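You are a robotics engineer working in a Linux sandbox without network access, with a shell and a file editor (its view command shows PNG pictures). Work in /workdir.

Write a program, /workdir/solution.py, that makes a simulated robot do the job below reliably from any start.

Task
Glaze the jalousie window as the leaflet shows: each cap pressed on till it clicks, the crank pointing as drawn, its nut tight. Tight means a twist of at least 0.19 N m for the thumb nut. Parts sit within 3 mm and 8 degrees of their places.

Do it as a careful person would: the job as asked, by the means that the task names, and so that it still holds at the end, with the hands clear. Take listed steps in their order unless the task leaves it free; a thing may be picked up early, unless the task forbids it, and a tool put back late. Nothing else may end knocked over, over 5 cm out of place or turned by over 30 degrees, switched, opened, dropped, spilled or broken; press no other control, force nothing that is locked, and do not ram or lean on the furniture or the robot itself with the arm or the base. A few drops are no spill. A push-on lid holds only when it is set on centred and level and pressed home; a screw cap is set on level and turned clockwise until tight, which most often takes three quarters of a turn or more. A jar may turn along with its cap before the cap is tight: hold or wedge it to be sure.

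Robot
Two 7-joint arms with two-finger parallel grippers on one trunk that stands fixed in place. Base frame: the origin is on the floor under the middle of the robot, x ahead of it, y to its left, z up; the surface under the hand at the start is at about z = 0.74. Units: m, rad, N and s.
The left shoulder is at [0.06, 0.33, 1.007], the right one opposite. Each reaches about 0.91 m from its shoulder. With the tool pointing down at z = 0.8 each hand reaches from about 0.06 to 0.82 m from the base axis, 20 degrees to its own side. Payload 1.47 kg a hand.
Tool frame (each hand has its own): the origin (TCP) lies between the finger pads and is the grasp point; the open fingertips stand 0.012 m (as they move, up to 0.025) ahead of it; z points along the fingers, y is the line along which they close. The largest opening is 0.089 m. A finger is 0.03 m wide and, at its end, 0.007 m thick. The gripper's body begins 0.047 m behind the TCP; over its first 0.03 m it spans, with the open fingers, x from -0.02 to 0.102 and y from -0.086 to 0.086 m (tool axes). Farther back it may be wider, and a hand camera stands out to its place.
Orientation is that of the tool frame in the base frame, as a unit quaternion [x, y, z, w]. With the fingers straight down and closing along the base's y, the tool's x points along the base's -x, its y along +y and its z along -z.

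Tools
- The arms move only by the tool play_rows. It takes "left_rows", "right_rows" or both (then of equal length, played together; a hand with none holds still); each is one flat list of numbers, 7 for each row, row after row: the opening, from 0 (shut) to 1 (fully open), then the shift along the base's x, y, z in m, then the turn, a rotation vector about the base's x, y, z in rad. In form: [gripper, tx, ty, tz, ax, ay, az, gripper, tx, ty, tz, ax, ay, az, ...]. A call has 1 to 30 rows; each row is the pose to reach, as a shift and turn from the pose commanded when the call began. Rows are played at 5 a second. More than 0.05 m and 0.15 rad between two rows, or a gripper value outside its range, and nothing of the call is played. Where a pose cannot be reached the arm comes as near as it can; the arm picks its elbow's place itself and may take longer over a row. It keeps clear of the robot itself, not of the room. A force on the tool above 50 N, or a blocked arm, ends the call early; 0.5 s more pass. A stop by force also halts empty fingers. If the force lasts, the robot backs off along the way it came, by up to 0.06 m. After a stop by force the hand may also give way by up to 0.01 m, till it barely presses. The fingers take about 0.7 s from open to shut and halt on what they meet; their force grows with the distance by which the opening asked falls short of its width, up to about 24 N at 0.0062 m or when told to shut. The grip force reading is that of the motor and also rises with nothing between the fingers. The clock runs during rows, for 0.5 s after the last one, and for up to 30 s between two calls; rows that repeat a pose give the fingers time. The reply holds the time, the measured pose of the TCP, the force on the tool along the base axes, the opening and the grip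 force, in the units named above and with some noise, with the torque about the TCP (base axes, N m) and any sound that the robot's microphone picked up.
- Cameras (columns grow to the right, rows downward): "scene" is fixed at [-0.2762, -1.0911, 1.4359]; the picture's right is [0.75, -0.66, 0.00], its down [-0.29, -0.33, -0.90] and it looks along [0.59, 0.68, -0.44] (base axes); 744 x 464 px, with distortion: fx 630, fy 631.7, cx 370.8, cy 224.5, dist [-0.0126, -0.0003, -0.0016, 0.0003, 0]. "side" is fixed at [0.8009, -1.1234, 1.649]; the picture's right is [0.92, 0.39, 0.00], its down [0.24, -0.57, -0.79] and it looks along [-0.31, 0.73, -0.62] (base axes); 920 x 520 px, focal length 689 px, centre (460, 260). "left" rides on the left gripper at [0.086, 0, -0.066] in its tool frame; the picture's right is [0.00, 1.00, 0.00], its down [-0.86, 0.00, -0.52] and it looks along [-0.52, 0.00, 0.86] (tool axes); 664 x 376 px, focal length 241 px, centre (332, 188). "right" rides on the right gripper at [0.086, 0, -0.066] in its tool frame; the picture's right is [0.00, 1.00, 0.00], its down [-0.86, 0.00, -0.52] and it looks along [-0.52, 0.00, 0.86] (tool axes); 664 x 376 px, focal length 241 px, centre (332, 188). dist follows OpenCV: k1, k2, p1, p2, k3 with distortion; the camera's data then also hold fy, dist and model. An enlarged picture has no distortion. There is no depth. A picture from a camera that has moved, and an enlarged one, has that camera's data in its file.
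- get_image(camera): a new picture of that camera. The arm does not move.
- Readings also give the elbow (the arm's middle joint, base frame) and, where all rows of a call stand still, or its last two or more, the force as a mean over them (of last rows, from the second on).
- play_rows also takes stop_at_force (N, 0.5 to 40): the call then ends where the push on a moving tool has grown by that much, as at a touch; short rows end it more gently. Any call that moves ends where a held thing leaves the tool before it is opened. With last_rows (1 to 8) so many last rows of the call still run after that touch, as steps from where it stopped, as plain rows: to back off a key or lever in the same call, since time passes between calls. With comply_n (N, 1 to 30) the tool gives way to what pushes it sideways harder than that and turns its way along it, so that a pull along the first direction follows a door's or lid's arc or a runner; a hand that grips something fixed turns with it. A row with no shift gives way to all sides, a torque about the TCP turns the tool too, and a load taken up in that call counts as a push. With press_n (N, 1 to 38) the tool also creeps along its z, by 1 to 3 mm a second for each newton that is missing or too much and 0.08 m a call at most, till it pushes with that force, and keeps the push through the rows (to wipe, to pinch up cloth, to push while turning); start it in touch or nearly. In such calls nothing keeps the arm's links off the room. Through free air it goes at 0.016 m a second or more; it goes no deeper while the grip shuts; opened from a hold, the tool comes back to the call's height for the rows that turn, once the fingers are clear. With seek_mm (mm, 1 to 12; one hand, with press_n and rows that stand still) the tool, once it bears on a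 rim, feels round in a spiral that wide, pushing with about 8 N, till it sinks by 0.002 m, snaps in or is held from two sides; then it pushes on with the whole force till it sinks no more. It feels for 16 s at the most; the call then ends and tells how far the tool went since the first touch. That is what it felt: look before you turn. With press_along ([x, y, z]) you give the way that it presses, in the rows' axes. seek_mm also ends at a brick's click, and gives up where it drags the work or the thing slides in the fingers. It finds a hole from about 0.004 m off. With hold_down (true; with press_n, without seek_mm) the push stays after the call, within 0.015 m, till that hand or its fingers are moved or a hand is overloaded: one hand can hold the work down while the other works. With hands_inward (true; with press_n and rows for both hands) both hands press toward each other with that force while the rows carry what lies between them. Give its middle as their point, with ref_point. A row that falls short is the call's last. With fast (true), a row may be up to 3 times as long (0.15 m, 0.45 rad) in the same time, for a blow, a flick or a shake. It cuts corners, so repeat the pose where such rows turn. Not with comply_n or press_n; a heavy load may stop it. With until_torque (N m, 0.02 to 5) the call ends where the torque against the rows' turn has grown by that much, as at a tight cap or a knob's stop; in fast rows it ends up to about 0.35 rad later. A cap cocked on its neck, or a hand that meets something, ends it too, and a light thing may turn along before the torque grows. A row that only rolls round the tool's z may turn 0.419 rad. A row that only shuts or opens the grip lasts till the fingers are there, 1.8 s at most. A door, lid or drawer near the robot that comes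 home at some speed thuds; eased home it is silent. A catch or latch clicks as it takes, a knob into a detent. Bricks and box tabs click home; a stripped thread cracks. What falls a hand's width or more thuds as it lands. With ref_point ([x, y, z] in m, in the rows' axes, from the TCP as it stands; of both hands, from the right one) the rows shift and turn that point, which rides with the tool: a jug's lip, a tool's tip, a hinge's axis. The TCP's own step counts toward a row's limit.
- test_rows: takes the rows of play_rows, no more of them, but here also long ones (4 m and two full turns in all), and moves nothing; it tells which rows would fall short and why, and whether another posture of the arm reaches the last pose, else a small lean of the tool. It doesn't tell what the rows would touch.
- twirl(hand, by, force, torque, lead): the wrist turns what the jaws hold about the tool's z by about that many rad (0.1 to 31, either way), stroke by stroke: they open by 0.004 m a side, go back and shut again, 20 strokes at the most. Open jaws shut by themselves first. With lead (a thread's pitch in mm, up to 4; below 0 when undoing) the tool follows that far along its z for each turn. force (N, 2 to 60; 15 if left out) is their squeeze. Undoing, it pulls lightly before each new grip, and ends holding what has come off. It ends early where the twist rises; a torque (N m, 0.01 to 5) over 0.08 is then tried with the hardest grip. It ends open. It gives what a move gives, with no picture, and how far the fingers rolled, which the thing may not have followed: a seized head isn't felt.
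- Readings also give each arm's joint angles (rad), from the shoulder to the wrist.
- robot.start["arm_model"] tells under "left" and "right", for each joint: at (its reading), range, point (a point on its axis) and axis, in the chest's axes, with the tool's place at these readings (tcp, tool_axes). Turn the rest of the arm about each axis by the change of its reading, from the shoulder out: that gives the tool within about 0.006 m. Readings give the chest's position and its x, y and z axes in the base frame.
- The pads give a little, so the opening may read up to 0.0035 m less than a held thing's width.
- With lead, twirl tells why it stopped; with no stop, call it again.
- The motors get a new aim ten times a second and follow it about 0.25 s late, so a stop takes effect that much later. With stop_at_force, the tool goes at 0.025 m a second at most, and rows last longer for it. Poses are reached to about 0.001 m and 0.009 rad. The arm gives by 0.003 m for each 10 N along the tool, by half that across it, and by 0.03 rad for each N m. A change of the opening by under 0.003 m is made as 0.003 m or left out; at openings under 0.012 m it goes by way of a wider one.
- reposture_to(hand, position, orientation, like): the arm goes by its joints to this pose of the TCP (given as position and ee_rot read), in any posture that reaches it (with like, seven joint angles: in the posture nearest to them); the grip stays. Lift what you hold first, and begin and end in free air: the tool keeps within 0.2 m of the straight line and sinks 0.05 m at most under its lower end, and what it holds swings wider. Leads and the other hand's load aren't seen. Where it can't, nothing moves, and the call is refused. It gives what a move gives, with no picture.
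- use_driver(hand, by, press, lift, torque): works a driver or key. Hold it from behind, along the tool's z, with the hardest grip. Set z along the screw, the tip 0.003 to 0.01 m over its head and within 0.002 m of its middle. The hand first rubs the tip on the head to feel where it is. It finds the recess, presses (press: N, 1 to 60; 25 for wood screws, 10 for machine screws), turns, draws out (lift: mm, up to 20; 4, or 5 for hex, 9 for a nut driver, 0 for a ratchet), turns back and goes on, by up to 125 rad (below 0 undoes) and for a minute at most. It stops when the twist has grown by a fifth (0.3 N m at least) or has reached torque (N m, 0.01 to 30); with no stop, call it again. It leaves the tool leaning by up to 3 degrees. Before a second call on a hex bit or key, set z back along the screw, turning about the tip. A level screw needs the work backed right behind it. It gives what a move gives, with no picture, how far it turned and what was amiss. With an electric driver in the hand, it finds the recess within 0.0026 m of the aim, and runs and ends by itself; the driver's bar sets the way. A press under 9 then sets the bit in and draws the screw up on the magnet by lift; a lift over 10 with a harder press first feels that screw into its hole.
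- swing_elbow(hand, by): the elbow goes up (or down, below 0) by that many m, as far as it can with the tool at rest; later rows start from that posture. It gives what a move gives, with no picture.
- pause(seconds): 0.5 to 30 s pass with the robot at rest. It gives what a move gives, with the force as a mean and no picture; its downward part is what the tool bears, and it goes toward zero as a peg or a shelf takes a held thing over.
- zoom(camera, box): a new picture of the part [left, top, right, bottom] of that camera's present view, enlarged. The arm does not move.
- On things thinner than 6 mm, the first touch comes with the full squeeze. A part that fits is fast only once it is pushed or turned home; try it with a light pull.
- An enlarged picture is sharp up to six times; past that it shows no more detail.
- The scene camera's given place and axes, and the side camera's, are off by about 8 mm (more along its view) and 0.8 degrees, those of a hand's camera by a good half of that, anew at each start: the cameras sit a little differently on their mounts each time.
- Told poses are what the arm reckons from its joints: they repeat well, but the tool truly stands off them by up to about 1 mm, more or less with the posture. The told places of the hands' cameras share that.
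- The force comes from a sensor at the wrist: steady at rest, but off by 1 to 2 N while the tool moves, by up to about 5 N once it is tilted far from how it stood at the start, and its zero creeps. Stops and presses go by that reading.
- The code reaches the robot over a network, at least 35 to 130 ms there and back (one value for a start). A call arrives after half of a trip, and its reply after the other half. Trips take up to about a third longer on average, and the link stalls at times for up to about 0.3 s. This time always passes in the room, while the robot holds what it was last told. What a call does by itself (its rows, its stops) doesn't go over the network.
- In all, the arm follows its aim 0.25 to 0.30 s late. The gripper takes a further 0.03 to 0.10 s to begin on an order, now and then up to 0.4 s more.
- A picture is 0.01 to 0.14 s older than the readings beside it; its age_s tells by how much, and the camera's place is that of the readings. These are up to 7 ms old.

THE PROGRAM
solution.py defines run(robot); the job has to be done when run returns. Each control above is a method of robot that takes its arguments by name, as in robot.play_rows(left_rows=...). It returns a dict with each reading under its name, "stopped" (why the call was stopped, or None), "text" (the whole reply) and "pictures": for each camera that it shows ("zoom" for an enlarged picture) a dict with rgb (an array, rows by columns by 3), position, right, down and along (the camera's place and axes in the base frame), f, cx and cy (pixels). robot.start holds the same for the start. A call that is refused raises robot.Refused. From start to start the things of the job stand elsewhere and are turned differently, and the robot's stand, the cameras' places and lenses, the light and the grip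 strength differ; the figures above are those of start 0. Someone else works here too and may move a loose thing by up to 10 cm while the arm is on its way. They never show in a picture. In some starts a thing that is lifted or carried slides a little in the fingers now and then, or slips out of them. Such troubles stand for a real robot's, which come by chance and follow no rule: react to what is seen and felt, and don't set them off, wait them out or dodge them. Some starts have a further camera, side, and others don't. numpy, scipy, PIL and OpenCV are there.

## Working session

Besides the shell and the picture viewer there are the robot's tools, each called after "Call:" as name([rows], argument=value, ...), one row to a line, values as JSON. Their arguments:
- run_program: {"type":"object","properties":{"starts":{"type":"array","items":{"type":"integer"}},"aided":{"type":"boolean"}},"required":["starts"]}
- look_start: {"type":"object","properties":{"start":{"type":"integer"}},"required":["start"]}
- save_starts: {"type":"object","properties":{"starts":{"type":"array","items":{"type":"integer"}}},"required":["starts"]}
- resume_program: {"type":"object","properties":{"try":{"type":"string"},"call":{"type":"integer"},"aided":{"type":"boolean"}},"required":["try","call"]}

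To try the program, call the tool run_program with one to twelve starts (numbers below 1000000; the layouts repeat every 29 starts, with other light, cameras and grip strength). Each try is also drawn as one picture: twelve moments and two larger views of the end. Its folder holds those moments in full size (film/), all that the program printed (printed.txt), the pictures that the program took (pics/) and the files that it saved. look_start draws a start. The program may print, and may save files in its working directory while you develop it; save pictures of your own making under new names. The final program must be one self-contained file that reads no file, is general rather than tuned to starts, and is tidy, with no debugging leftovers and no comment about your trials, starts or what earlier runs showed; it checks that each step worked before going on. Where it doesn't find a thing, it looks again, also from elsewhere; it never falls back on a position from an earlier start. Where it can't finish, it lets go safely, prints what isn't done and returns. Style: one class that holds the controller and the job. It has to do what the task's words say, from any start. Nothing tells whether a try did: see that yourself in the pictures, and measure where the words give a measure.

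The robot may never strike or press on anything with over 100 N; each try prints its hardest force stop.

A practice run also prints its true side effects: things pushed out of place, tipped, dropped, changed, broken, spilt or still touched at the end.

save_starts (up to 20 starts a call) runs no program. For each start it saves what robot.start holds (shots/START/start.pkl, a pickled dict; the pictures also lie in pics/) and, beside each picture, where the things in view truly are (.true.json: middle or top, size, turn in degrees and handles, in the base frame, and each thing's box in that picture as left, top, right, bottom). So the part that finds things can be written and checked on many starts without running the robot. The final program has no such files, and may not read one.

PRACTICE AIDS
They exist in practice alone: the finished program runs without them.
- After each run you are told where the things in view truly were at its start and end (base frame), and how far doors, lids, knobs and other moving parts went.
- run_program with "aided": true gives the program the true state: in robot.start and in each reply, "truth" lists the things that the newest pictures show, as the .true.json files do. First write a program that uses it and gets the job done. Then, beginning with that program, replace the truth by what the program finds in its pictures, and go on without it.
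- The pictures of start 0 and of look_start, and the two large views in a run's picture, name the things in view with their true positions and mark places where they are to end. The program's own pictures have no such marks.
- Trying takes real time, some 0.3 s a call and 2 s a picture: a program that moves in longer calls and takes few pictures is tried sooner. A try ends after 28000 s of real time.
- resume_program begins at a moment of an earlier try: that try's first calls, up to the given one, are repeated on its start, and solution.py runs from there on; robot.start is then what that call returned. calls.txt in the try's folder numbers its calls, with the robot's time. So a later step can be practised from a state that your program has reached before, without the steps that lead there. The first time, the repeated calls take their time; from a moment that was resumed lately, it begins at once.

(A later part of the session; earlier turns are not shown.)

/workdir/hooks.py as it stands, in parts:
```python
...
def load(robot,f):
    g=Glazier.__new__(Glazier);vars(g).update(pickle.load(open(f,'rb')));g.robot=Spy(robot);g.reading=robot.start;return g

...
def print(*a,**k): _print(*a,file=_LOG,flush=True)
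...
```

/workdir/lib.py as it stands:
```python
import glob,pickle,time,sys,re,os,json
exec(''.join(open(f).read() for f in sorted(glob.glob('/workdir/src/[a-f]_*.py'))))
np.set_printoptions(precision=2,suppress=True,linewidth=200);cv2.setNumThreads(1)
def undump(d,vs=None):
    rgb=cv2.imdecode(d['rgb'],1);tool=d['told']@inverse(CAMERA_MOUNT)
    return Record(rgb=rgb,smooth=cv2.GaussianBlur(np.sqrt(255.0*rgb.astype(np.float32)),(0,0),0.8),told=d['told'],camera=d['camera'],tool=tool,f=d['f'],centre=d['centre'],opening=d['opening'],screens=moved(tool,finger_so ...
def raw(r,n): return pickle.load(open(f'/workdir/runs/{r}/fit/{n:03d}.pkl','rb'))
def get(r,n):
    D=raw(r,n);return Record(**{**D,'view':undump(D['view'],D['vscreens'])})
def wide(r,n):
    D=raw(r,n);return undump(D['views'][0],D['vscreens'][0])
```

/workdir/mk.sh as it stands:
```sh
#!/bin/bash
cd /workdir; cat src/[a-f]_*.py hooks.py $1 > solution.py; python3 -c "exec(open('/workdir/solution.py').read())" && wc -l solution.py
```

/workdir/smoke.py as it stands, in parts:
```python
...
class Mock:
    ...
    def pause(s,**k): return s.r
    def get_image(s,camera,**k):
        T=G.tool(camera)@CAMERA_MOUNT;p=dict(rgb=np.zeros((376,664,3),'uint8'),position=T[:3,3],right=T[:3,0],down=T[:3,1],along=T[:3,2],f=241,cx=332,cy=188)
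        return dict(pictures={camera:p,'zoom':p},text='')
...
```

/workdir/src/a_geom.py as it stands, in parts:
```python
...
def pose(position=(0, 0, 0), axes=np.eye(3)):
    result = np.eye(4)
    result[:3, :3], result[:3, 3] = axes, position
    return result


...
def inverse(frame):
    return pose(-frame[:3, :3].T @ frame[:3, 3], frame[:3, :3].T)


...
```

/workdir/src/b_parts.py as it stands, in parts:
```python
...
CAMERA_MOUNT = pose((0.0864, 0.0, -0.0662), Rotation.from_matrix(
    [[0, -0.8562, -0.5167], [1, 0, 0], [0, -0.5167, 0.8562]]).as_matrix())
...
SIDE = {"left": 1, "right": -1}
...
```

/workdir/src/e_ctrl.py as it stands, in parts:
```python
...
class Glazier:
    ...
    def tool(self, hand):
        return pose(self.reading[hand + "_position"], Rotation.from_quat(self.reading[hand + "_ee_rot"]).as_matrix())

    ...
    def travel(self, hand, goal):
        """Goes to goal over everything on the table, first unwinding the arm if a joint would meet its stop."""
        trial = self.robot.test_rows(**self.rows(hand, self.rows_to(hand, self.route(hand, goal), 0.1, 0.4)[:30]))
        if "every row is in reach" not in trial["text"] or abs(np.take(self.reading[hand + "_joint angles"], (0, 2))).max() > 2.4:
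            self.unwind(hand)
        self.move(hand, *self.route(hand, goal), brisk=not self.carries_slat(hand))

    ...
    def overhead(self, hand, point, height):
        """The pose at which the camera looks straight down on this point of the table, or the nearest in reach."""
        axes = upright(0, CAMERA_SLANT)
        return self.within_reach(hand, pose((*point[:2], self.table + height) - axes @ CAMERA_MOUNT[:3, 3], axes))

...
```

```bash
cd /workdir && sleep 5; cat > t54.py <<'E'
exec(open('lib.py').read())
for d in sorted(glob.glob('shots/*/start.pkl'),key=lambda d:int(d.split('/')[1])):
    S=pickle.load(open(d,'rb'));out=[]
    for h in SIDE:
        p=S['pictures'][h];told=pose(p['position'],np.c_[p['right'],p['down'],p['along']]);tool=pose(S[h+'_position'],Rotation.from_quat(S[h+'_ee_rot']).as_matrix())
        T=inverse(tool@CAMERA_MOUNT)@told;out.append(f"{(T[:3,3]*1e3).round(1)} {(Rotation.from_matrix(T[:3,:3]).as_rotvec()*1e3).round(1)} f{p['f']} {[k for k in p if k not in('rgb','position','right','down','along','f','cx','cy','age_s')]}")
    print(d.split('/')[1],*out)
E
python3 t54.py | tail -12
```

```text
9 [ 0.1 -0.8 -0.2] [-1.3 -1.5 -0.3] f241.4 [] [ 0.1  0.3 -0.3] [ 0.7 -1.9 -2.2] f241.4 []
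10 [ 0.7 -0.3  0.1] [0.2 1.2 3.6] f241.4 [] [0.  0.2 0.1] [0.8 1.6 3.4] f241.4 []
11 [-0.7 -0.5  0.3] [ 0.6 -1.4 -1.1] f241.4 [] [ 0.3  0.1 -0.5] [ 1.4 -0.9 -1.1] f241.4 []
12 [0.2 0.5 0.4] [-1.3  1.2 -0.3] f241.4 [] [-0.5  0.  -0.2] [-2.5  0.6  0.3] f241.4 []
13 [0.6 0.6 0.6] [ 0.4  0.  -0.5] f241.4 [] [-0.6 -0.1  0.1] [ 0.2 -0.  -1. ] f241.4 []
14 [-0.5  0.1  0.2] [-0.9  1.7  1.1] f241.4 [] [-0.2 -0.4 -0.5] [-1.1  2.1  0.2] f241.4 []
117 [-0.6  0.3  0.3] [-0.2  0.1 -0.5] f241.4 [] [ 0.4 -0.2 -0.3] [-1.1 -0.  -1.5] f241.4 []
119 [0.  0.4 6.2] [-0.1 -0.6  0.1] f241.4 [] [-0.4 -0.3 -0.7] [-0.4  0.3  0.6] f241.4 []
124 [ 0.  -0.8 -0.1] [-0.6  1.7 -0.3] f241.4 [] [0.3 0.2 0. ] [-1.2  1.1 -0.4] f241.4 []
125 [ 0.4 -0.5  7.7] [ 0.2 -0.7 -1. ] f241.4 [] [ 0.3  0.4 -0. ] [-0.2 -0.8 -0. ] f241.4 []
126 [ 0.3 -0.8 -0.2] [ 0.2  1.3 -0.5] f241.4 [] [ 0.   0.5 -0.2] [0.1 2.  0.5] f241.4 []
149 [-0.8 -0.4  6.9] [-0.4  0.1  0.6] f241.4 [] [ 0.5  0.  -0.2] [ 0.5 -0.3  1.4] f241.4 []
```

```bash
cd /workdir && cat > probe.py <<'E'
print=_print
def run(robot):
    g=Glazier(robot)
    def rel(h,R,p):
        told=pose(p['position'],Rotation.from_matrix(np.c_[p['right'],p['down'],p['along']]).as_matrix());tool=pose(R[h+'_position'],Rotation.from_quat(R[h+'_ee_rot']).as_matrix())
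        T=inverse(tool@CAMERA_MOUNT)@told;return f"{(T[:3,3]*1e3).round(1)} {(Rotation.from_matrix(T[:3,:3]).as_rotvec()*1e3).round(1)}"
    h='left'
    print('start',rel(h,robot.start,robot.start['pictures'][h]))
    for k,(p,z) in enumerate((((.55,.45),.47),((.5,.3),.33))):
        g.travel(h,g.overhead(h,p,z))
        o=robot.get_image(camera=h)
        if not k: print(list(o),list(g.reading.get('pictures') or {}))
        print('moved',rel(h,g.reading,o['pictures'][h]),rel(h,o,o['pictures'][h]) if h+'_position' in o else '')
        for _ in range(2):
            g.reading=robot.pause(seconds=.5);o=robot.get_image(camera=h);print('pause',rel(h,g.reading,o['pictures'][h]),rel(h,o,o['pictures'][h]) if h+'_position' in o else '')
E
./mk.sh probe.py
```

```text
1915 solution.py
```

Call:
run_program(starts=[149,10])

```text
start 149: the program ran to its end; ended at 11 s after 15 calls; force stops 0; side effects: none; picture: runs/051_start149/film.png
truly, at the start (base frame, m): green slat middle [0.66, 0.47, 0.798], turned -93.0 degrees; green slat middle [0.656, 0.39, 0.798], turned -93.0 degrees; frosted slat middle [0.661, 0.51, 0.798], turned -93.0 degrees; frosted slat middle [0.658, 0.43, 0.798], turned -93.0 degrees; window crank middle [0.611, 0.045, 0.757], turned 28.0 degrees; clip cap middle [0.508, -0.305, 0.748], turned 171.0 degrees; clip cap middle [0.463, -0.381, 0.748], turned 136.0 degrees; clip cap middle [0.606, -0.18, 0.748], turned -83.0 degrees; clip cap middle [0.552, -0.081, 0.748], turned -101.0 degrees; clip cap middle [0.558, -0.239, 0.748], turned 145.0 degrees; clip cap middle [0.482, -0.172, 0.748], turned 81.0 degrees; clip cap middle [0.677, -0.358, 0.748], turned 73.0 degrees; clip cap middle [0.567, -0.468, 0.748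], turned 87.0 degrees; thumb nut middle [0.666, -0.079, 0.747], turned 85.0 degrees
truly, at the end (base frame, m): green slat middle [0.66, 0.47, 0.798], turned -93.0 degrees; green slat middle [0.656, 0.39, 0.798], turned -93.0 degrees; frosted slat middle [0.661, 0.51, 0.798], turned -93.0 degrees; frosted slat middle [0.658, 0.43, 0.798], turned -93.0 degrees; window crank middle [0.611, 0.045, 0.757], turned 28.0 degrees; clip cap middle [0.508, -0.305, 0.748], turned 171.0 degrees; clip cap middle [0.463, -0.381, 0.748], turned 136.0 degrees; clip cap middle [0.606, -0.18, 0.748], turned -83.0 degrees; clip cap middle [0.552, -0.081, 0.748], turned -101.0 degrees; clip cap middle [0.558, -0.239, 0.748], turned 145.0 degrees; clip cap middle [0.482, -0.172, 0.748], turned 81.0 degrees; clip cap middle [0.677, -0.358, 0.748], turned 73.0 degrees; clip cap middle [0.567, -0.468, 0.748], turned 87.0 degrees; thumb nut middle [0.666, -0.079, 0.747], turned 85.0 degrees; slat holder middle [0.659, 0.45, 0.76], turned -93.0 degrees
start [-0.8 -0.4  6.9] [-0.4  0.1  0.6]
['stopped', 'text', 'taken', 'pictures'] []
moved [0.4 0.4 7.7] [-2.3  0.2  0.9] 
pause [0.8 0.4 7.4] [-2.2 -0.6  1.8] 
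pause [0.8 0.2 7.4] [-2.3 -0.6  1.9] 
moved [0.8 0.2 7.3] [-1.4 -1.6  0.8] 
pause [0.8 0.2 7.3] [-1.  -2.3 -0.7] 
pause [0.8 0.2 7.4] [-1.1 -2.3 -0.6]

start 10: the program ran to its end; ended at 11 s after 15 calls; force stops 0; side effects: none; picture: runs/051_start10/film.png
truly, at the start (base frame, m): green slat middle [0.602, 0.309, 0.798], turned -58.0 degrees; green slat middle [0.644, 0.241, 0.798], turned -58.0 degrees; frosted slat middle [0.581, 0.343, 0.798], turned -58.0 degrees; frosted slat middle [0.623, 0.275, 0.798], turned -58.0 degrees; window crank middle [0.459, -0.53, 0.757], turned -124.0 degrees; clip cap middle [0.564, -0.435, 0.748], turned -169.0 degrees; clip cap middle [0.569, -0.3, 0.748], turned -116.0 degrees; clip cap middle [0.633, -0.546, 0.748], turned 82.0 degrees; clip cap middle [0.703, -0.508, 0.748], turned 39.0 degrees; clip cap middle [0.416, -0.377, 0.748], turned 147.0 degrees; clip cap middle [0.584, 0.003, 0.748], turned -127.0 degrees; clip cap middle [0.712, -0.415, 0.748], turned 25.0 degrees; clip cap middle [0.522, -0.126, 0.748], turned 49.0 degrees; thumb nut middle [0.61, -0.368, 0.747], turned -72.0 degrees
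truly, at the end (base frame, m): green slat middle [0.602, 0.309, 0.798], turned -58.0 degrees; green slat middle [0.644, 0.241, 0.798], turned -58.0 degrees; frosted slat middle [0.581, 0.343, 0.798], turned -58.0 degrees; frosted slat middle [0.623, 0.275, 0.798], turned -58.0 degrees; window crank middle [0.459, -0.53, 0.757], turned -124.0 degrees; clip cap middle [0.564, -0.435, 0.748], turned -169.0 degrees; clip cap middle [0.569, -0.3, 0.748], turned -116.0 degrees; clip cap middle [0.633, -0.546, 0.748], turned 82.0 degrees; clip cap middle [0.703, -0.508, 0.748], turned 39.0 degrees; clip cap middle [0.416, -0.377, 0.748], turned 147.0 degrees; clip cap middle [0.584, 0.003, 0.748], turned -127.0 degrees; clip cap middle [0.712, -0.415, 0.748], turned 25.0 degrees; clip cap middle [0.522, -0.126, 0.748], turned 49.0 degrees; thumb nut middle [0.61, -0.368, 0.747], turned -72.0 degrees; slat holder middle [0.613, 0.292, 0.76], turned -58.0 degrees
start [ 0.7 -0.3  0.1] [0.2 1.2 3.6]
['stopped', 'text', 'taken', 'pictures'] []
moved [-0.4  0.4 -0. ] [-0.  -2.1  1.2] 
pause [-0.3  0.2  0.3] [-2.  -3.3  3. ] 
pause [-0.3  0.2  0.4] [-2.1 -3.3  3. ] 
moved [-0.6 -0.1  0.3] [-2.2 -2.2  2.8] 
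pause [-0.4 -0.   0.3] [-2.3 -3.3  2.9] 
pause [-0.4 -0.   0.3] [-2.2 -3.3  2.9]
```

```bash
cd /workdir; wc -l src/*; cat src/a_geom.py src/c_fit.py
```

```text
  156 src/a_geom.py
  168 src/b_parts.py
  149 src/c_fit.py
  211 src/d_find.py
  159 src/d_plan.py
  338 src/e_ctrl.py
  638 src/f_job.py
 1819 total
"""Glazes a jalousie window: slats, clip caps, crank and thumb nut, in the leaflet's order.

Everything is found by fitting solid models of the parts to the edges in the hand cameras' pictures.
The window frame also serves as the target on which both cameras are calibrated.
"""
from contextlib import suppress
from functools import lru_cache, partial
from itertools import islice, product
from types import SimpleNamespace as Record

import cv2
import numpy as np
from scipy.spatial.transform import Rotation

DEG = np.pi / 180
UP = np.array([0.0, 0.0, 1.0])


# ---------------------------------------------------------------- poses (4 x 4 matrices)

def turn(x=0.0, y=0.0, z=0.0):
    return cv2.Rodrigues(np.array([x, y, z], float))[0]


def pose(position=(0, 0, 0), axes=np.eye(3)):
    result = np.eye(4)
    result[:3, :3], result[:3, 3] = axes, position
    return result


def shift(x=0.0, y=0.0, z=0.0):
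    return pose((x, y, z))


def flat(x, y, z, yaw):
    return pose((x, y, z), turn(z=yaw))


def twist(six):
    return pose(six[:3], turn(*six[3:]))


def inverse(frame):
    return pose(-frame[:3, :3].T @ frame[:3, 3], frame[:3, :3].T)


def apply(frame, points):
    return np.asarray(points) @ frame[:3, :3].T + frame[:3, 3]


def yaw_of(frame):
    return np.arctan2(frame[1, 0], frame[0, 0])


def lean_of(frame):
    return np.arccos(min(1.0, abs(frame[2, 2])))


def wrap(angle, period=2 * np.pi):
    return (angle + period / 2) % period - period / 2


def unit(vectors):
    return vectors / np.maximum(np.linalg.norm(vectors, axis=-1, keepdims=True), 1e-12)


def rotation_between(start, goal):
    return Rotation.from_matrix(goal[:3, :3] @ start[:3, :3].T).as_rotvec()


def distance(one, other):
    return np.linalg.norm(one[:3, 3] - other[:3, 3])


def raised(frame, by):
    return shift(z=by) @ frame


# ---------------------------------------------------------------- solid models

def loft(bottom, top):
    """The convex solid between two rings of corners."""
    bottom, top = np.array(bottom, float), np.array(top, float)
    middle = np.vstack([bottom, top]).mean(0)
    normals = np.vstack([np.cross(np.roll(bottom, -1, 0) - bottom, top - bottom),
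                         np.cross(bottom[1] - bottom[0], bottom[2] - bottom[1]),
                         np.cross(top[1] - top[0], top[2] - top[1])])
    anchors = np.vstack([bottom, bottom[0], top[0]])
    normals = unit(normals) * np.sign(((anchors - middle) * normals).sum(1))[:, None]
    return Record(bottom=bottom, top=top, normals=normals, offsets=(normals * anchors).sum(1))


def rectangle(xs, ys, z):
    return [(xs[0], ys[0], z), (xs[1], ys[0], z), (xs[1], ys[1], z), (xs[0], ys[1], z)]


def circle(x, y, z, radius, corners=16, phase=0.0):
    angles = phase + 2 * np.pi * np.arange(corners) / corners
    return np.c_[x + radius * np.cos(angles), y + radius * np.sin(angles), np.full(corners, z)]


def block(xs, ys, zs):
    return loft(rectangle(xs, ys, zs[0]), rectangle(xs, ys, zs[1]))


def rod(x, y, zs, radius, corners=16, phase=0.0):
    return loft(circle(x, y, zs[0], radius, corners, phase), circle(x, y, zs[1], radius, corners, phase))


def moved(frame, solids):
    return [loft(apply(frame, s.bottom), apply(frame, s.top)) for s in solids]


def corners_of(solids):
    return np.vstack([ring for s in solids for ring in (s.bottom, s.top)])


def depth_outside(solid, points):
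    """How far each point lies outside the solid's faces (below zero inside it)."""
    return (points @ solid.normals.T - solid.offsets).max(-1)


def model(solids, spacing, lines=(), most=24):
    """Samples along the edges of solids, and along further lines (ring, normal) drawn on them."""
    edges = []
    for index, s in enumerate(solids):
        n = len(s.bottom)
        for i in range(n):
            j = (i + 1) % n
            edges += [(s.bottom[i], s.bottom[j], s.normals[i], s.normals[n], index),
                      (s.top[i], s.top[j], s.normals[i], s.normals[n + 1], index),
                      (s.bottom[j], s.top[j], s.normals[i], s.normals[j], index)]
    for ring, normal in lines:
        edges += [(a, b, normal, normal, -1) for a, b in zip(ring, np.roll(ring, -1, 0))]
    rows = []
    for a, b, left, right, index in edges:
        length = np.linalg.norm(b - a)
        count = min(most, int(length / spacing + 0.7))
        rows += [[*(a + (b - a) * (k + 0.5) / count), *(b - a) / length, *left, *right, index] for k in range(count)]
    rows = np.array(rows)
    for index, s in enumerate(solids):
        rows = rows[(depth_outside(s, rows[:, :3]) > 1e-4) | np.isin(rows[:, 12], (index, -1))]
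    left, right = rows[:, 6:9], rows[:, 9:12]
    return Record(solids=solids, points=rows[:, :3], tangents=rows[:, 3:6], left=left, right=right,
                  crease=((left * right).sum(1) < 0.6) | (rows[:, 12] < 0))


def blocked(points, eye, solids):
    """Which of the points have a solid between them and the eye."""
    hit = np.zeros(len(points), bool)
    for s in solids:
        at_point = points @ s.normals.T - s.offsets + 1.5e-4
        rate = s.normals @ eye - s.offsets + 1.5e-4 - at_point
        crossing = -at_point / np.where(abs(rate) < 1e-12, 1e-12, rate)
        hit |= np.where(rate < 0, crossing, 0).max(1, initial=0) < np.where(rate >= 0, crossing, 1).min(1, initial=1)
    return hit


# ---------------------------------------------------------------- pictures and edge fits

def make_view(picture, mount_error, opening=None):
    """A picture with its camera; mount_error is the calibrated correction of the camera's place."""
    told = pose(picture["position"],
                Rotation.from_matrix(np.c_[picture["right"], picture["down"], picture["along"]]).as_matrix())
    rgb = np.asarray(picture["rgb"])
    tool = told @ inverse(CAMERA_MOUNT)
    return Record(rgb=rgb, smooth=cv2.GaussianBlur(np.sqrt(255.0 * rgb.astype(np.float32)), (0, 0), 0.8),
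                  told=told, camera=told @ twist(mount_error), tool=tool, f=picture["f"],
                  centre=np.array([picture["cx"], picture["cy"]]) - 0.5, opening=opening,
                  screens=[] if opening is None else moved(tool, finger_solids(opening, 0.003)))


def project(view, points, camera=None):
    local = apply(inverse(view.camera if camera is None else camera), points)
    return local[..., :2] / np.maximum(local[..., 2:], 1e-3) * view.f + view.centre


def on_level(view, pixels, z):
    """Where the rays through these pixels meet the level z."""
    slopes = (np.asarray(pixels, float) - view.centre) / view.f
    rays = np.concatenate([slopes, np.ones_like(slopes[..., :1])], -1) @ view.camera[:3, :3].T
    return view.camera[:3, 3] + rays * (z - view.camera[2, 3]) / np.minimum(rays[..., 2:], -1e-3)


def in_picture(view, pixels, margin=4):
    return ((pixels > margin) & (pixels < np.array(view.rgb.shape[1::-1]) - 1 - margin)).all(-1)


def visible(view, shape, place, screens=()):
    """The indices of the edge samples that show in the picture."""
    eye = apply(inverse(place), view.camera[:3, 3])
    sight = unit(eye - shape.points)
    left, right = (sight * shape.left).sum(1), (sight * shape.right).sum(1)
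    seen = (left * right < 0) | (shape.crease & (np.minimum(left, right) > 0))
    index = np.flatnonzero(seen & in_picture(view, project(view, apply(place, shape.points))))
    index = index[~blocked(shape.points[index], eye, shape.solids)]
    return index[~blocked(apply(place, shape.points[index]), view.camera[:3, 3], [*view.screens, *screens])]


def edge_probe(view, shape, place, reach, screens=()):
    """Scans across each visible edge, reach metres to both sides, and keeps the contrast along the scan."""
    index = visible(view, shape, place, screens)
    if len(index) < 3:
        return None
    points = apply(place, shape.points[index])
    pixels = project(view, points)
    along = unit(project(view, points + 1e-4 * shape.tangents[index] @ place[:3, :3].T) - pixels)
    across = np.c_[-along[:, 1], along[:, 0]]
    scale = view.f / apply(inverse(view.camera), points)[:, 2]
    half = int(2 * np.clip(reach * np.median(scale), 2.5, 60)) + 2
    steps = np.arange(-half, half + 1) / 2
    colours = 0
    for side in (-2, -1, 0, 1, 2):
        at = (pixels[:, None] + across[:, None] * steps[:, None] + side * along[:, None]).astype(np.float32)
        colours = colours + cv2.remap(view.smooth, at[..., 0], at[..., 1], cv2.INTER_LINEAR,
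                                      borderMode=cv2.BORDER_REPLICATE) / 5
    contrast = np.linalg.norm(colours[:, 2:] - colours[:, :-2], axis=2)
    before, here, after = contrast[:, :-2], contrast[:, 1:-1], contrast[:, 2:]
    floor = max(1.5, 2.5 * np.percentile(contrast, 25))
    strength = np.where((here >= before) & (here > after), np.clip(here - floor, 0, None), 0)
    offsets = steps[2:-2] + 0.25 * np.clip((after - before) / np.maximum(2 * here - before - after, 1e-6), -1, 1)
    best = np.argsort(-strength, axis=1)[:, :6]
    strength = np.take_along_axis(strength, best, 1)
    return Record(view=view, index=index, points=shape.points[index], pixels=pixels, across=across, scale=scale,
                  offsets=np.take_along_axis(offsets, best, 1), strength=strength / (strength + 4))


def edge_shift(probe, place, camera=None):
    """How many pixels each sample lies across its edge from where it was probed."""
    return ((project(probe.view, apply(place, probe.points), camera) - probe.pixels) * probe.across).sum(1)


def solve(shifts_at, probes, values, sigmas, reach, tries=None):
    """Robust Gauss-Newton fit of values, which sigmas tie to zero, to the probed edges; starts at the best of tries."""
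    offsets, strength, scale = (np.concatenate([getattr(p, name) for p in probes]) for name in ("offsets", "strength", "scale"))
    values, sigmas = np.array(values, float), np.maximum(sigmas, 1e-6)
    base = np.concatenate(shifts_at(values))
    slopes = np.array([np.concatenate(shifts_at(values + 1e-5 * e)) - base for e in np.eye(len(values))]).T / 1e-5

    def match(step, tolerance):
        spread = np.maximum(tolerance * scale, 0.6)
        miss = (base + slopes @ step)[:, None] - offsets
        merit = strength / (1 + (miss / spread[:, None]) ** 2) ** 2
        return miss[np.arange(len(miss)), merit.argmax(1)], spread, merit.max(1)

    step = np.zeros(len(values))
    if tries is not None:
        reach /= 2
        step = max(tries, key=lambda t: match(t, reach / 3)[2].sum())
    for tolerance in np.repeat([reach / 3, reach / 5], 4):
        miss, spread, merit = match(step, tolerance)
        weight = 0.2 * merit / spread ** 2
        normal = slopes.T @ (slopes * weight[:, None]) + np.diag(sigmas ** -2)
        step = step - np.linalg.solve(normal, slopes.T @ (weight * miss) + (values + step) / sigmas ** 2)
    return values + step, merit.mean()


def grid(sigmas, count):
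    """Tries that span the given ranges in count steps each."""
    return np.array(list(product(*[np.linspace(-s, s, count) if s else [0.0] for s in sigmas])))


def fit(views, shape, place, sigmas, reaches, screens=(), tries=None, pivot=None):
    """Shifts and turns place about pivot till the shape's edges lie on those in the pictures.

    Returns the place, its merit (0 to 1) and the number of edge samples in sight.
    """
    pivot = place if pivot is None else pivot
    rest, values = inverse(pivot) @ place, np.zeros(6)
    for reach in reaches:
        probes = [p for p in (edge_probe(v, shape, pivot @ twist(values) @ rest, reach, screens) for v in views) if p]
        if not probes:
            return Record(place=place, merit=0.0, seen=0)
        values, merit = solve(lambda x: [edge_shift(p, pivot @ twist(x) @ rest) for p in probes],
                              probes, values, sigmas, reach, tries)
        tries = None
    return Record(place=pivot @ twist(values) @ rest, merit=merit, seen=sum(len(p.points) for p in probes))


def calibrate(mount_error, finger_views, frame_views=(), frame=np.eye(4)):
    """Refines the error of a camera's mount and the frame's place, from pictures of its own fingers and of the frame."""
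    views, values = [*finger_views, *frame_views], np.r_[mount_error, np.zeros(6 + 6 * len(frame_views))]
    sigmas = [0.005, 0.005, 0.008, 0.01, 0.01, 0.01, 0.005, 0.005, 0.0008, 0, 0, 0.02,
              *[0.0005, 0.0005, 0.0005, 0.001, 0.001, 0.001] * len(frame_views)]
    reaches, tries = (0.003, 0.002, 0.0012, 0.001), None
    if not frame_views:
        reaches, tries = (0.007, 0.003, 0.002, 0.001), grid([0.005, 0.004, 0.008] + [0] * 9, 9)

    def arranged(x):
        """For each picture, the place of what it shows and that of the camera."""
        return ([(v.tool, v.told @ twist(x[:6])) for v in finger_views]
                + [(frame @ twist(x[6:12]), v.told @ twist(x[:6]) @ twist(slack))
                   for v, slack in zip(frame_views, x[12:].reshape(-1, 6))])

    for view in finger_views:
        view.screens = moved(view.tool, link_solids(view.opening))
    shapes = [(finger_model(v.opening), 1) for v in finger_views] + [(FRAME, 2.5)] * len(frame_views)
    for reach in reaches:
        probes = []
        for view, (shape, factor), (place, view.camera) in zip(views, shapes, arranged(values)):
            probes.append(edge_probe(view, shape, place, factor * reach))
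        values, merit = solve(lambda x: [edge_shift(p, *a) for p, a in zip(probes, arranged(x)) if p],
                              [p for p in probes if p], values, sigmas, reach, tries)
        tries = None
    return Record(mount_error=values[:6], frame=frame @ twist(values[6:12]), merit=merit)
```

```bash
cd /workdir; cat src/e_ctrl.py
```

```text
# ---------------------------------------------------------------- the controller and the job

class Trouble(Exception):
    """A step went wrong in a way that the step itself cannot mend."""


class Slip(Trouble):
    """A part has left the fingers."""


class OutOfReach(Trouble):
    """The arm has stopped short of a pose, without having met anything."""


class Glazier:
    def __init__(self, robot):
        self.robot = robot
        self.reading = robot.start
        self.grip = {hand: 1.0 for hand in SIDE}
        self.mount_error = {hand: np.zeros(6) for hand in SIDE}
        chest = np.array(robot.start["chest position"])
        self.shoulder = {hand: chest + robot.start["arm_model"][hand]["point"][1] for hand in SIDE}
        self.table = TABLE
        self.frame = self.leaflet = self.holder = None
        self.loose = []         # the small parts that lie on the table
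        self.racked = []        # the slats that stand in the holder
        self.fitted = []        # all that is on the window
        self.obstacles = []     # solids round things that were felt but not seen
        self.shunned = []       # tool poses at which a grasp has failed
        self.last_seen = []     # points near which parts that are being looked for were last known to be
        self.troubles = 0       # how often a step has gone wrong
        self.dragged = 0        # how often parts have been slid since one was last taken
        self.clicks = 0         # how many clicks the microphone has picked up
        self.load = {}          # for each hand that holds a part: that part, with its place in the tool frame

    # ------------------------------------------------------------ readings and moves

    def tool(self, hand):
        return pose(self.reading[hand + "_position"], Rotation.from_quat(self.reading[hand + "_ee_rot"]).as_matrix())

    def opening(self, hand):
        return self.reading[hand + "_grip_width"]

    def holds(self, hand):
        return self.opening(hand) > max(0.002, self.load[hand].width - 0.008)

    def carries_slat(self, hand):
        return hand in self.load and self.load[hand].kind == "slat"

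    def wrist_roll(self, hand, tool):
        """Roughly what the last joint reads at this pose."""
        away = tool[:3, 3] - 0.2 * tool[:3, 2] - self.shoulder[hand]
        return wrap(SIDE[hand] * (lean_and_spin(tool[:3, :3])[1] - np.arctan2(away[1], away[0])) - np.pi)

    def wrist(self, hand, tool):
        """The shortest way from the shoulder to the wrist at this pose."""
        along = tool[:3, 2]
        away = tool[:3, 3] - 0.247 * along - self.shoulder[hand]
        return away - 0.076 * unit(away - (away @ along) * along)

    def stretch(self, hand, tool):
        return np.linalg.norm(self.wrist(hand, tool))

    def wrist_bend(self, hand, tool):
        """How far the tool points below the line of the forearm, with the elbow up."""
        wrist = self.wrist(hand, tool)
        span, level = np.linalg.norm(wrist), unit(wrist[:2])
        corner = np.arccos(np.clip((span ** 2 + FOREARM ** 2 - UPPER_ARM ** 2) / (2 * span * FOREARM), -1, 1))
        return np.arctan2(-tool[2, 2], tool[:2, 2] @ level) - np.arctan2(-wrist[2], wrist[:2] @ level) - corner - FOREARM_KINK

    def reaches(self, hand, tool):
        """Whether the hand gets to this pose, coming down from the height at which it travels, with its wrist bent."""
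        above = raised(tool, max(0, self.table + TRAVEL_HEIGHT - tool[2, 3]))
        return (max(self.stretch(hand, tool), self.stretch(hand, above)) < ARM_STRETCH
                and abs(self.wrist_roll(hand, tool)) < 2.6 and self.wrist_bend(hand, raised(tool, 0.02)) > 0.22)

    def within_reach(self, hand, tool):
        """This pose, drawn toward the shoulder as far as the arm needs."""
        while self.stretch(hand, tool) > ARM_STRETCH - 0.02:
            tool = shift(*0.01 * unit(self.shoulder[hand] - tool[:3, 3])[:2]) @ tool
        return tool

    def rows_to(self, hand, goals, step=0.045, swing=0.14):
        """The poses, one a row, that lead through goals without winding the wrist past its stop."""
        here, poses = self.tool(hand), []
        joint = self.reading[hand + "_joint angles"][6]
        roll = joint + wrap(self.wrist_roll(hand, here) - joint)
        for goal in goals:
            (lean0, spin0), (lean1, spin1) = lean_and_spin(here[:3, :3]), lean_and_spin(goal[:3, :3])
            spin = wrap(spin1 - spin0)
            goal_roll = roll + wrap(self.wrist_roll(hand, goal) - roll)
            if abs(spin) > 0.3 or abs(goal_roll) > 2.9:
                goal_roll = self.wrist_roll(hand, goal)
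                spin += 2 * np.pi * np.round((SIDE[hand] * (goal_roll - roll) - spin) / (2 * np.pi))
            way = goal[:3, 3] - here[:3, 3]
            count = 1 + int(max(np.linalg.norm(way) / step, (abs(spin) + np.linalg.norm(lean1 - lean0)) / swing))
            for part in np.arange(1, count + 1) / count:
                poses.append(pose(here[:3, 3] + part * way, turn(*lean0 + part * (lean1 - lean0))
                                  @ turn(z=spin0 + part * spin) @ FINGERS_DOWN))
            here, roll = goal, goal_roll
        return poses

    def rows(self, hand, poses):
        """The argument of play_rows for these poses, from where the tool stands."""
        here, turned, rows = self.tool(hand), np.zeros(3), []
        for p in poses:
            short = rotation_between(here, p)
            turned = min((short, short - 2 * np.pi * unit(short)), key=lambda t: np.linalg.norm(t - turned))
            rows.append([self.grip[hand], *(p[:3, 3] - here[:3, 3]), *turned])
        return {hand + "_rows": np.ravel(rows).tolist()}

    def play(self, hand, poses, **options):
        """Plays poses as rows; returns why the call stopped, or None."""
        return self.heed(hand, self.robot.play_rows(**self.rows(hand, poses), **options))

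    def heed(self, hand, reading):
        """Takes in the reply to a move."""
        self.reading = reading
        self.clicks += any(line.startswith("heard") and "snap" in line for line in self.reading["text"].splitlines())
        if hand in self.load and ("left the tool" in (self.reading["stopped"] or "") or not self.holds(hand)):
            self.last_seen.append(self.tool(hand)[:3, 3])
            raise Slip(f"the {self.load.pop(hand).kind} slipped from the fingers")
        return self.reading["stopped"]

    def move(self, hand, *goals, step=0.045, brisk=False):
        """Moves through goals in free air."""
        poses = self.rows_to(hand, goals, *((0.055, 0.25) if brisk else (step,)))
        while poses:
            count = 1
            while count < min(30, len(poses)) and np.linalg.norm(rotation_between(self.tool(hand), poses[count])) < 2.9:
                count += 1
            if self.play(hand, poses[:count], fast=brisk):
                raise Trouble(f"the {hand} hand did not get through: {self.reading['stopped']}")
            if distance(self.tool(hand), poses[count - 1]) > 0.012:
                raise OutOfReach(f"the {hand} hand does not reach where it should")
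            poses = poses[count:]

    def settle(self, hand, goal):
        """Moves to a nearby goal and takes up what the arm leaves of the way."""
        for _ in range(3):
            self.move(hand, goal, step=0.025)
            if distance(self.tool(hand), goal) < 0.0007 and np.linalg.norm(rotation_between(self.tool(hand), goal)) < 0.006:
                break

    def feel(self, hand, goal, force, step=0.004, **options):
        """Moves straight toward goal till the push has grown by force; returns whether it has."""
        poses = self.rows_to(hand, [goal], max(step, distance(self.tool(hand), goal) / 29))
        return bool(self.play(hand, poses, stop_at_force=force, **options))

    def set_grip(self, hand, opening):
        self.grip[hand] = float(np.clip(opening / WIDEST, 0, 1))
        self.play(hand, [self.tool(hand)])

    def travel_level(self, hand):
        return self.table + TRAVEL_HEIGHT + 0.08 * self.carries_slat(hand)

    def route(self, hand, goal):
        """The corners of a way up, across over everything on the table, and down to goal."""
        here, relief = self.tool(hand), self.relief()
        for level in self.travel_level(hand) + np.arange(5) * 0.04:
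            up, over = (raised(p, max(0, level - p[2, 3])) for p in (here, goal))
            across = self.rows_to(hand, [up, over])[len(self.rows_to(hand, [up])):-1]
            if all(hand_room(relief, p, self.grip[hand] * WIDEST) == len(MARGINS) for p in across):
                break
        return ([up, up] if up[2, 3] > here[2, 3] + 0.01 else []) + ([over, over, goal] if over[2, 3] > goal[2, 3] else [goal])

    def unwind(self, hand):
        """Brings the arm back to its plain posture, by way of a pose at which the upper arm stands upright."""
        y, z, axes = SIDE[hand] * 0.42, self.table + 0.35, upright(0, 20 * DEG)
        try:
            self.move(hand, *self.route(hand, pose((0.61, y, z), axes)), brisk=not self.carries_slat(hand))
        except OutOfReach:
            if self.tool(hand)[2, 3] < self.travel_level(hand) - 0.005:
                raise
        for x in (0.48, 0.53, 0.57):
            with suppress(self.robot.Refused):
                self.heed(hand, self.robot.reposture_to(hand=hand, position=[x, y, float(z)], like=PLAIN_POSTURE,
                                                        orientation=Rotation.from_matrix(axes).as_quat().tolist()))
                return

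    def travel(self, hand, goal):
        """Goes to goal over everything on the table, first unwinding the arm if a joint would meet its stop."""
        trial = self.robot.test_rows(**self.rows(hand, self.rows_to(hand, self.route(hand, goal), 0.1, 0.4)[:30]))
        if "every row is in reach" not in trial["text"] or abs(np.take(self.reading[hand + "_joint angles"], (0, 2))).max() > 2.4:
            self.unwind(hand)
        self.move(hand, *self.route(hand, goal), brisk=not self.carries_slat(hand))

    def make_way(self, hand):
        """Takes the hand back to its own side."""
        rest = pose((0.36, SIDE[hand] * 0.52, self.table + 0.33), upright(0, 20 * DEG))
        if distance(self.tool(hand), rest) > 0.05:
            self.travel(hand, rest)

    # ------------------------------------------------------------ cameras

    def look(self, hand, points=None):
        """A picture of the hand's camera, enlarged round points if they are given."""
        size = np.array([664, 376])
        box = [0, 0, *size]
        if points is not None:
            camera = self.tool(hand) @ CAMERA_MOUNT @ twist(self.mount_error[hand])
            pixels = project(Record(camera=camera, f=241.4, centre=size / 2), points)
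            half = size / 2 * np.clip((np.ptp(pixels, axis=0) / size).max(), 1 / 6, 1)
            middle = np.clip((pixels.max(0) + pixels.min(0)) / 2, half, size - half)
            box = [*(middle - half), *(middle + half)]
        if box[2] - box[0] > 640:
            picture = self.robot.get_image(camera=hand)["pictures"][hand]
        else:
            picture = self.robot.zoom(camera=hand, box=[round(float(b), 1) for b in box])["pictures"]["zoom"]
        return make_view(picture, self.mount_error[hand], self.opening(hand))

    def look_at(self, hand, kind, place, around=0.012):
        corners = apply(place, SHAPES[kind].points)
        return self.look(hand, np.vstack([corners + offset for offset in grid([around, around, 0], 2)]))

    def overhead(self, hand, point, height):
        """The pose at which the camera looks straight down on this point of the table, or the nearest in reach."""
        axes = upright(0, CAMERA_SLANT)
        return self.within_reach(hand, pose((*point[:2], self.table + height) - axes @ CAMERA_MOUNT[:3, 3], axes))

    def aside(self):
        """A step by which the viewpoints move after each trouble, so that things are seen from elsewhere."""
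        return 0.035 * min(1, self.troubles) * turn(z=2.4 * self.troubles)[0]

    def look_down(self, hand, point, height):
        """A picture from above this point of the table, or from as near as the arm gets, with the fingers wide open."""
        with suppress(OutOfReach):
            self.travel(hand, self.overhead(hand, point, height))
        if self.grip[hand] < 1:
            self.set_grip(hand, WIDEST)
        return self.look(hand)

    # ------------------------------------------------------------ what stands where

    def solids(self, without=None):
        """All that is known to stand on the table."""
        solids = self.obstacles + ([] if self.frame is None else moved(self.frame, FRAME_BULK))
        solids += [] if self.leaflet is None else moved(self.leaflet, LEAFLET)
        solids += [] if self.holder is None else moved(self.holder, [HOLDER])
        for part in self.loose + self.racked + self.fitted:
            solids += [] if part is without else moved(part.place, SHAPES[part.kind].solids)
        return solids

    def relief(self, without=None):
        return make_relief(self.solids(without), self.table)

    def calibrate_camera(self, hand):
        """Finds the camera's mount from pictures of the fingers, wide open and nearly shut."""
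        views = []
        for opening, sides in ((0.035, [(-1, 1)]), (WIDEST, [(-1,), (1,)])):
            self.set_grip(hand, opening)
            self.reading = self.robot.pause(seconds=0.5)
            for side in sides:
                corners = [(x, s * (opening / 2 + y), tip_of(opening) + z)
                           for s, x, y, z in product(side, (-0.02, 0.02), (-0.004, 0.024), (0.004, -0.055))]
                views.append(self.look(hand, apply(self.tool(hand), corners)))
        result = max((calibrate(guess, views) for guess in grid([0.004, 0.006, 0.011, 0, 0, 0], 3)), key=lambda r: r.merit)
        if result.merit < 0.28:
            raise Trouble(f"the {hand} camera does not show its fingers well")
        self.mount_error[hand] = result.mount_error
        return views

    def find_window(self):
        """Calibrates both cameras and finds the frame and the leaflet."""
        fingers, wide = {}, {}
        for hand, y in (("left", 0.45), ("right", -0.05)):
            self.look_down(hand, (0.55, y), 0.47)
            fingers[hand], wide[hand] = self.calibrate_camera(hand), self.look(hand)
        frame = find_frame(list(wide.values()), self.table).place
        for hand, x, y in (("left", 0.02, 0.24), ("right", 0.06, -0.1)):
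            view = self.look_down(hand, apply(frame, (x, y, 0)), 0.42)
            found = fit([view], FRAME, frame, [0.01, 0.01, 0.005, 0, 0, 0.03], (0.014, 0.006, 0.003),
                        tries=grid([0.008, 0.008, 0.006, 0, 0, 0.025], 5))
            if found.merit < 0.14:
                raise Trouble("the window frame is not in sight")
            frame = flat(*found.place[:2, 3], self.table, yaw_of(found.place))
            result = calibrate(self.mount_error[hand], fingers[hand], [wide[hand], view], frame)
            self.mount_error[hand], frame = result.mount_error, result.frame
            if hand == "left":
                self.make_way(hand)
        self.frame, self.table = frame, frame[2, 3]
        leaflet = find_leaflet(view, frame)
        self.leaflet = leaflet.place if leaflet.merit > 0.5 else frame @ shift(0.2)

    def find_slats(self):
        """Finds the holder and the slats that still stand in it."""
        offsets = [y for y in HOLDER_SLOTS if y not in [part.offset for part in self.fitted if part.kind == "slat"]]
        guess = self.frame @ shift(0.04, 0.38) if self.holder is None else self.holder
        for x, y, height in ((0.02, 0, 0.46), (0.02, 0, 0.4), (-0.06, 0.03, 0.43), (0.06, -0.03, 0.43), (0, 0.06, 0.37)):
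            view = self.look_down("left", apply(guess, (x, y, 0)) + self.aside(), height)
            holder = find_holder(view, self.frame, offsets, guess)
            if holder.merit < 0.2 or sorted(map(str, holder.colours)) != sorted(SLAT_COLOURS[-len(offsets):]):
                continue
            as_expected, guess = distance(holder.place, guess) < (0.05 if holder.merit > 0.32 else 0.003), holder.place
            if as_expected:
                self.holder = holder.place
                self.racked = [Record(kind="slat", place=holder.place @ shift(0, offset, SLAT_REST), offset=offset, colour=colour)
                               for offset, colour in zip(offsets, holder.colours)]
                return
        raise Trouble("the slats are not in sight")

    def sight_frame(self, views, near):
        """The frame's place as these pictures show it, true above all round the pose near."""
        others = [s for part in self.racked + self.fitted for s in moved(part.place, SHAPES[part.kind].solids)]
        for hand, part in self.load.items():
            others += moved(self.tool(hand) @ part.held, SHAPES[part.kind].solids)
        frame = fit(views, FRAME, self.frame, [0.003, 0.003, 0.002, 0.004, 0.004, 0.004], (0.006, 0.003, 0.0015), others,
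                    grid([0.003, 0.003, 0.002, 0, 0, 0], 5), near)
        return frame.place if frame.merit > 0.12 and frame.seen > 80 else self.frame

    def scan(self, hand, point, height=0.4):
        """Looks down on this point and adds the small parts that show there and are not known yet."""
        self.make_way(OTHER[hand])
        view = self.look_down(hand, point, height)
        correction = self.frame @ inverse(self.sight_frame([view], self.frame))
        view.camera = correction @ view.camera
        for kind, spots in spot_parts(view, self.table, outline(view, [*self.solids(), *view.screens], 1)):
            screens = self.solids()
            u, v = np.round(project(view, apply(spots[0], (0, 0, 0.013)))).astype(int)
            if self.count(kind) < WANTED[kind] and not outline(view, screens, 1)[v, u]:
                close = self.look_at(hand, kind, spots[0], 0.02)
                close.camera = correction @ close.camera
                self.loose += filter(None, [recognise(close, kind, spots, screens)])

    def count(self, kind):
        return sum(part.kind == kind for part in [*self.loose, *self.racked, *self.fitted, *self.load.values()])

    def survey(self):
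        """Looks over the table till all the small parts are found."""
        points = list(apply(self.frame, [(x, y, 0) for x, y in VIEWPOINTS]))
        for point in points[:2] + self.last_seen[::-1] + points[2:]:
            if all(self.count(kind) == number for kind, number in WANTED.items()):
                break
            if not any(np.linalg.norm(part.place[:2, 3] - point[:2]) < 0.003 for part in self.loose):
                self.scan("left" if point[1] > self.frame[1, 3] + 0.1 else "right", point + self.aside())
        self.last_seen = []
```

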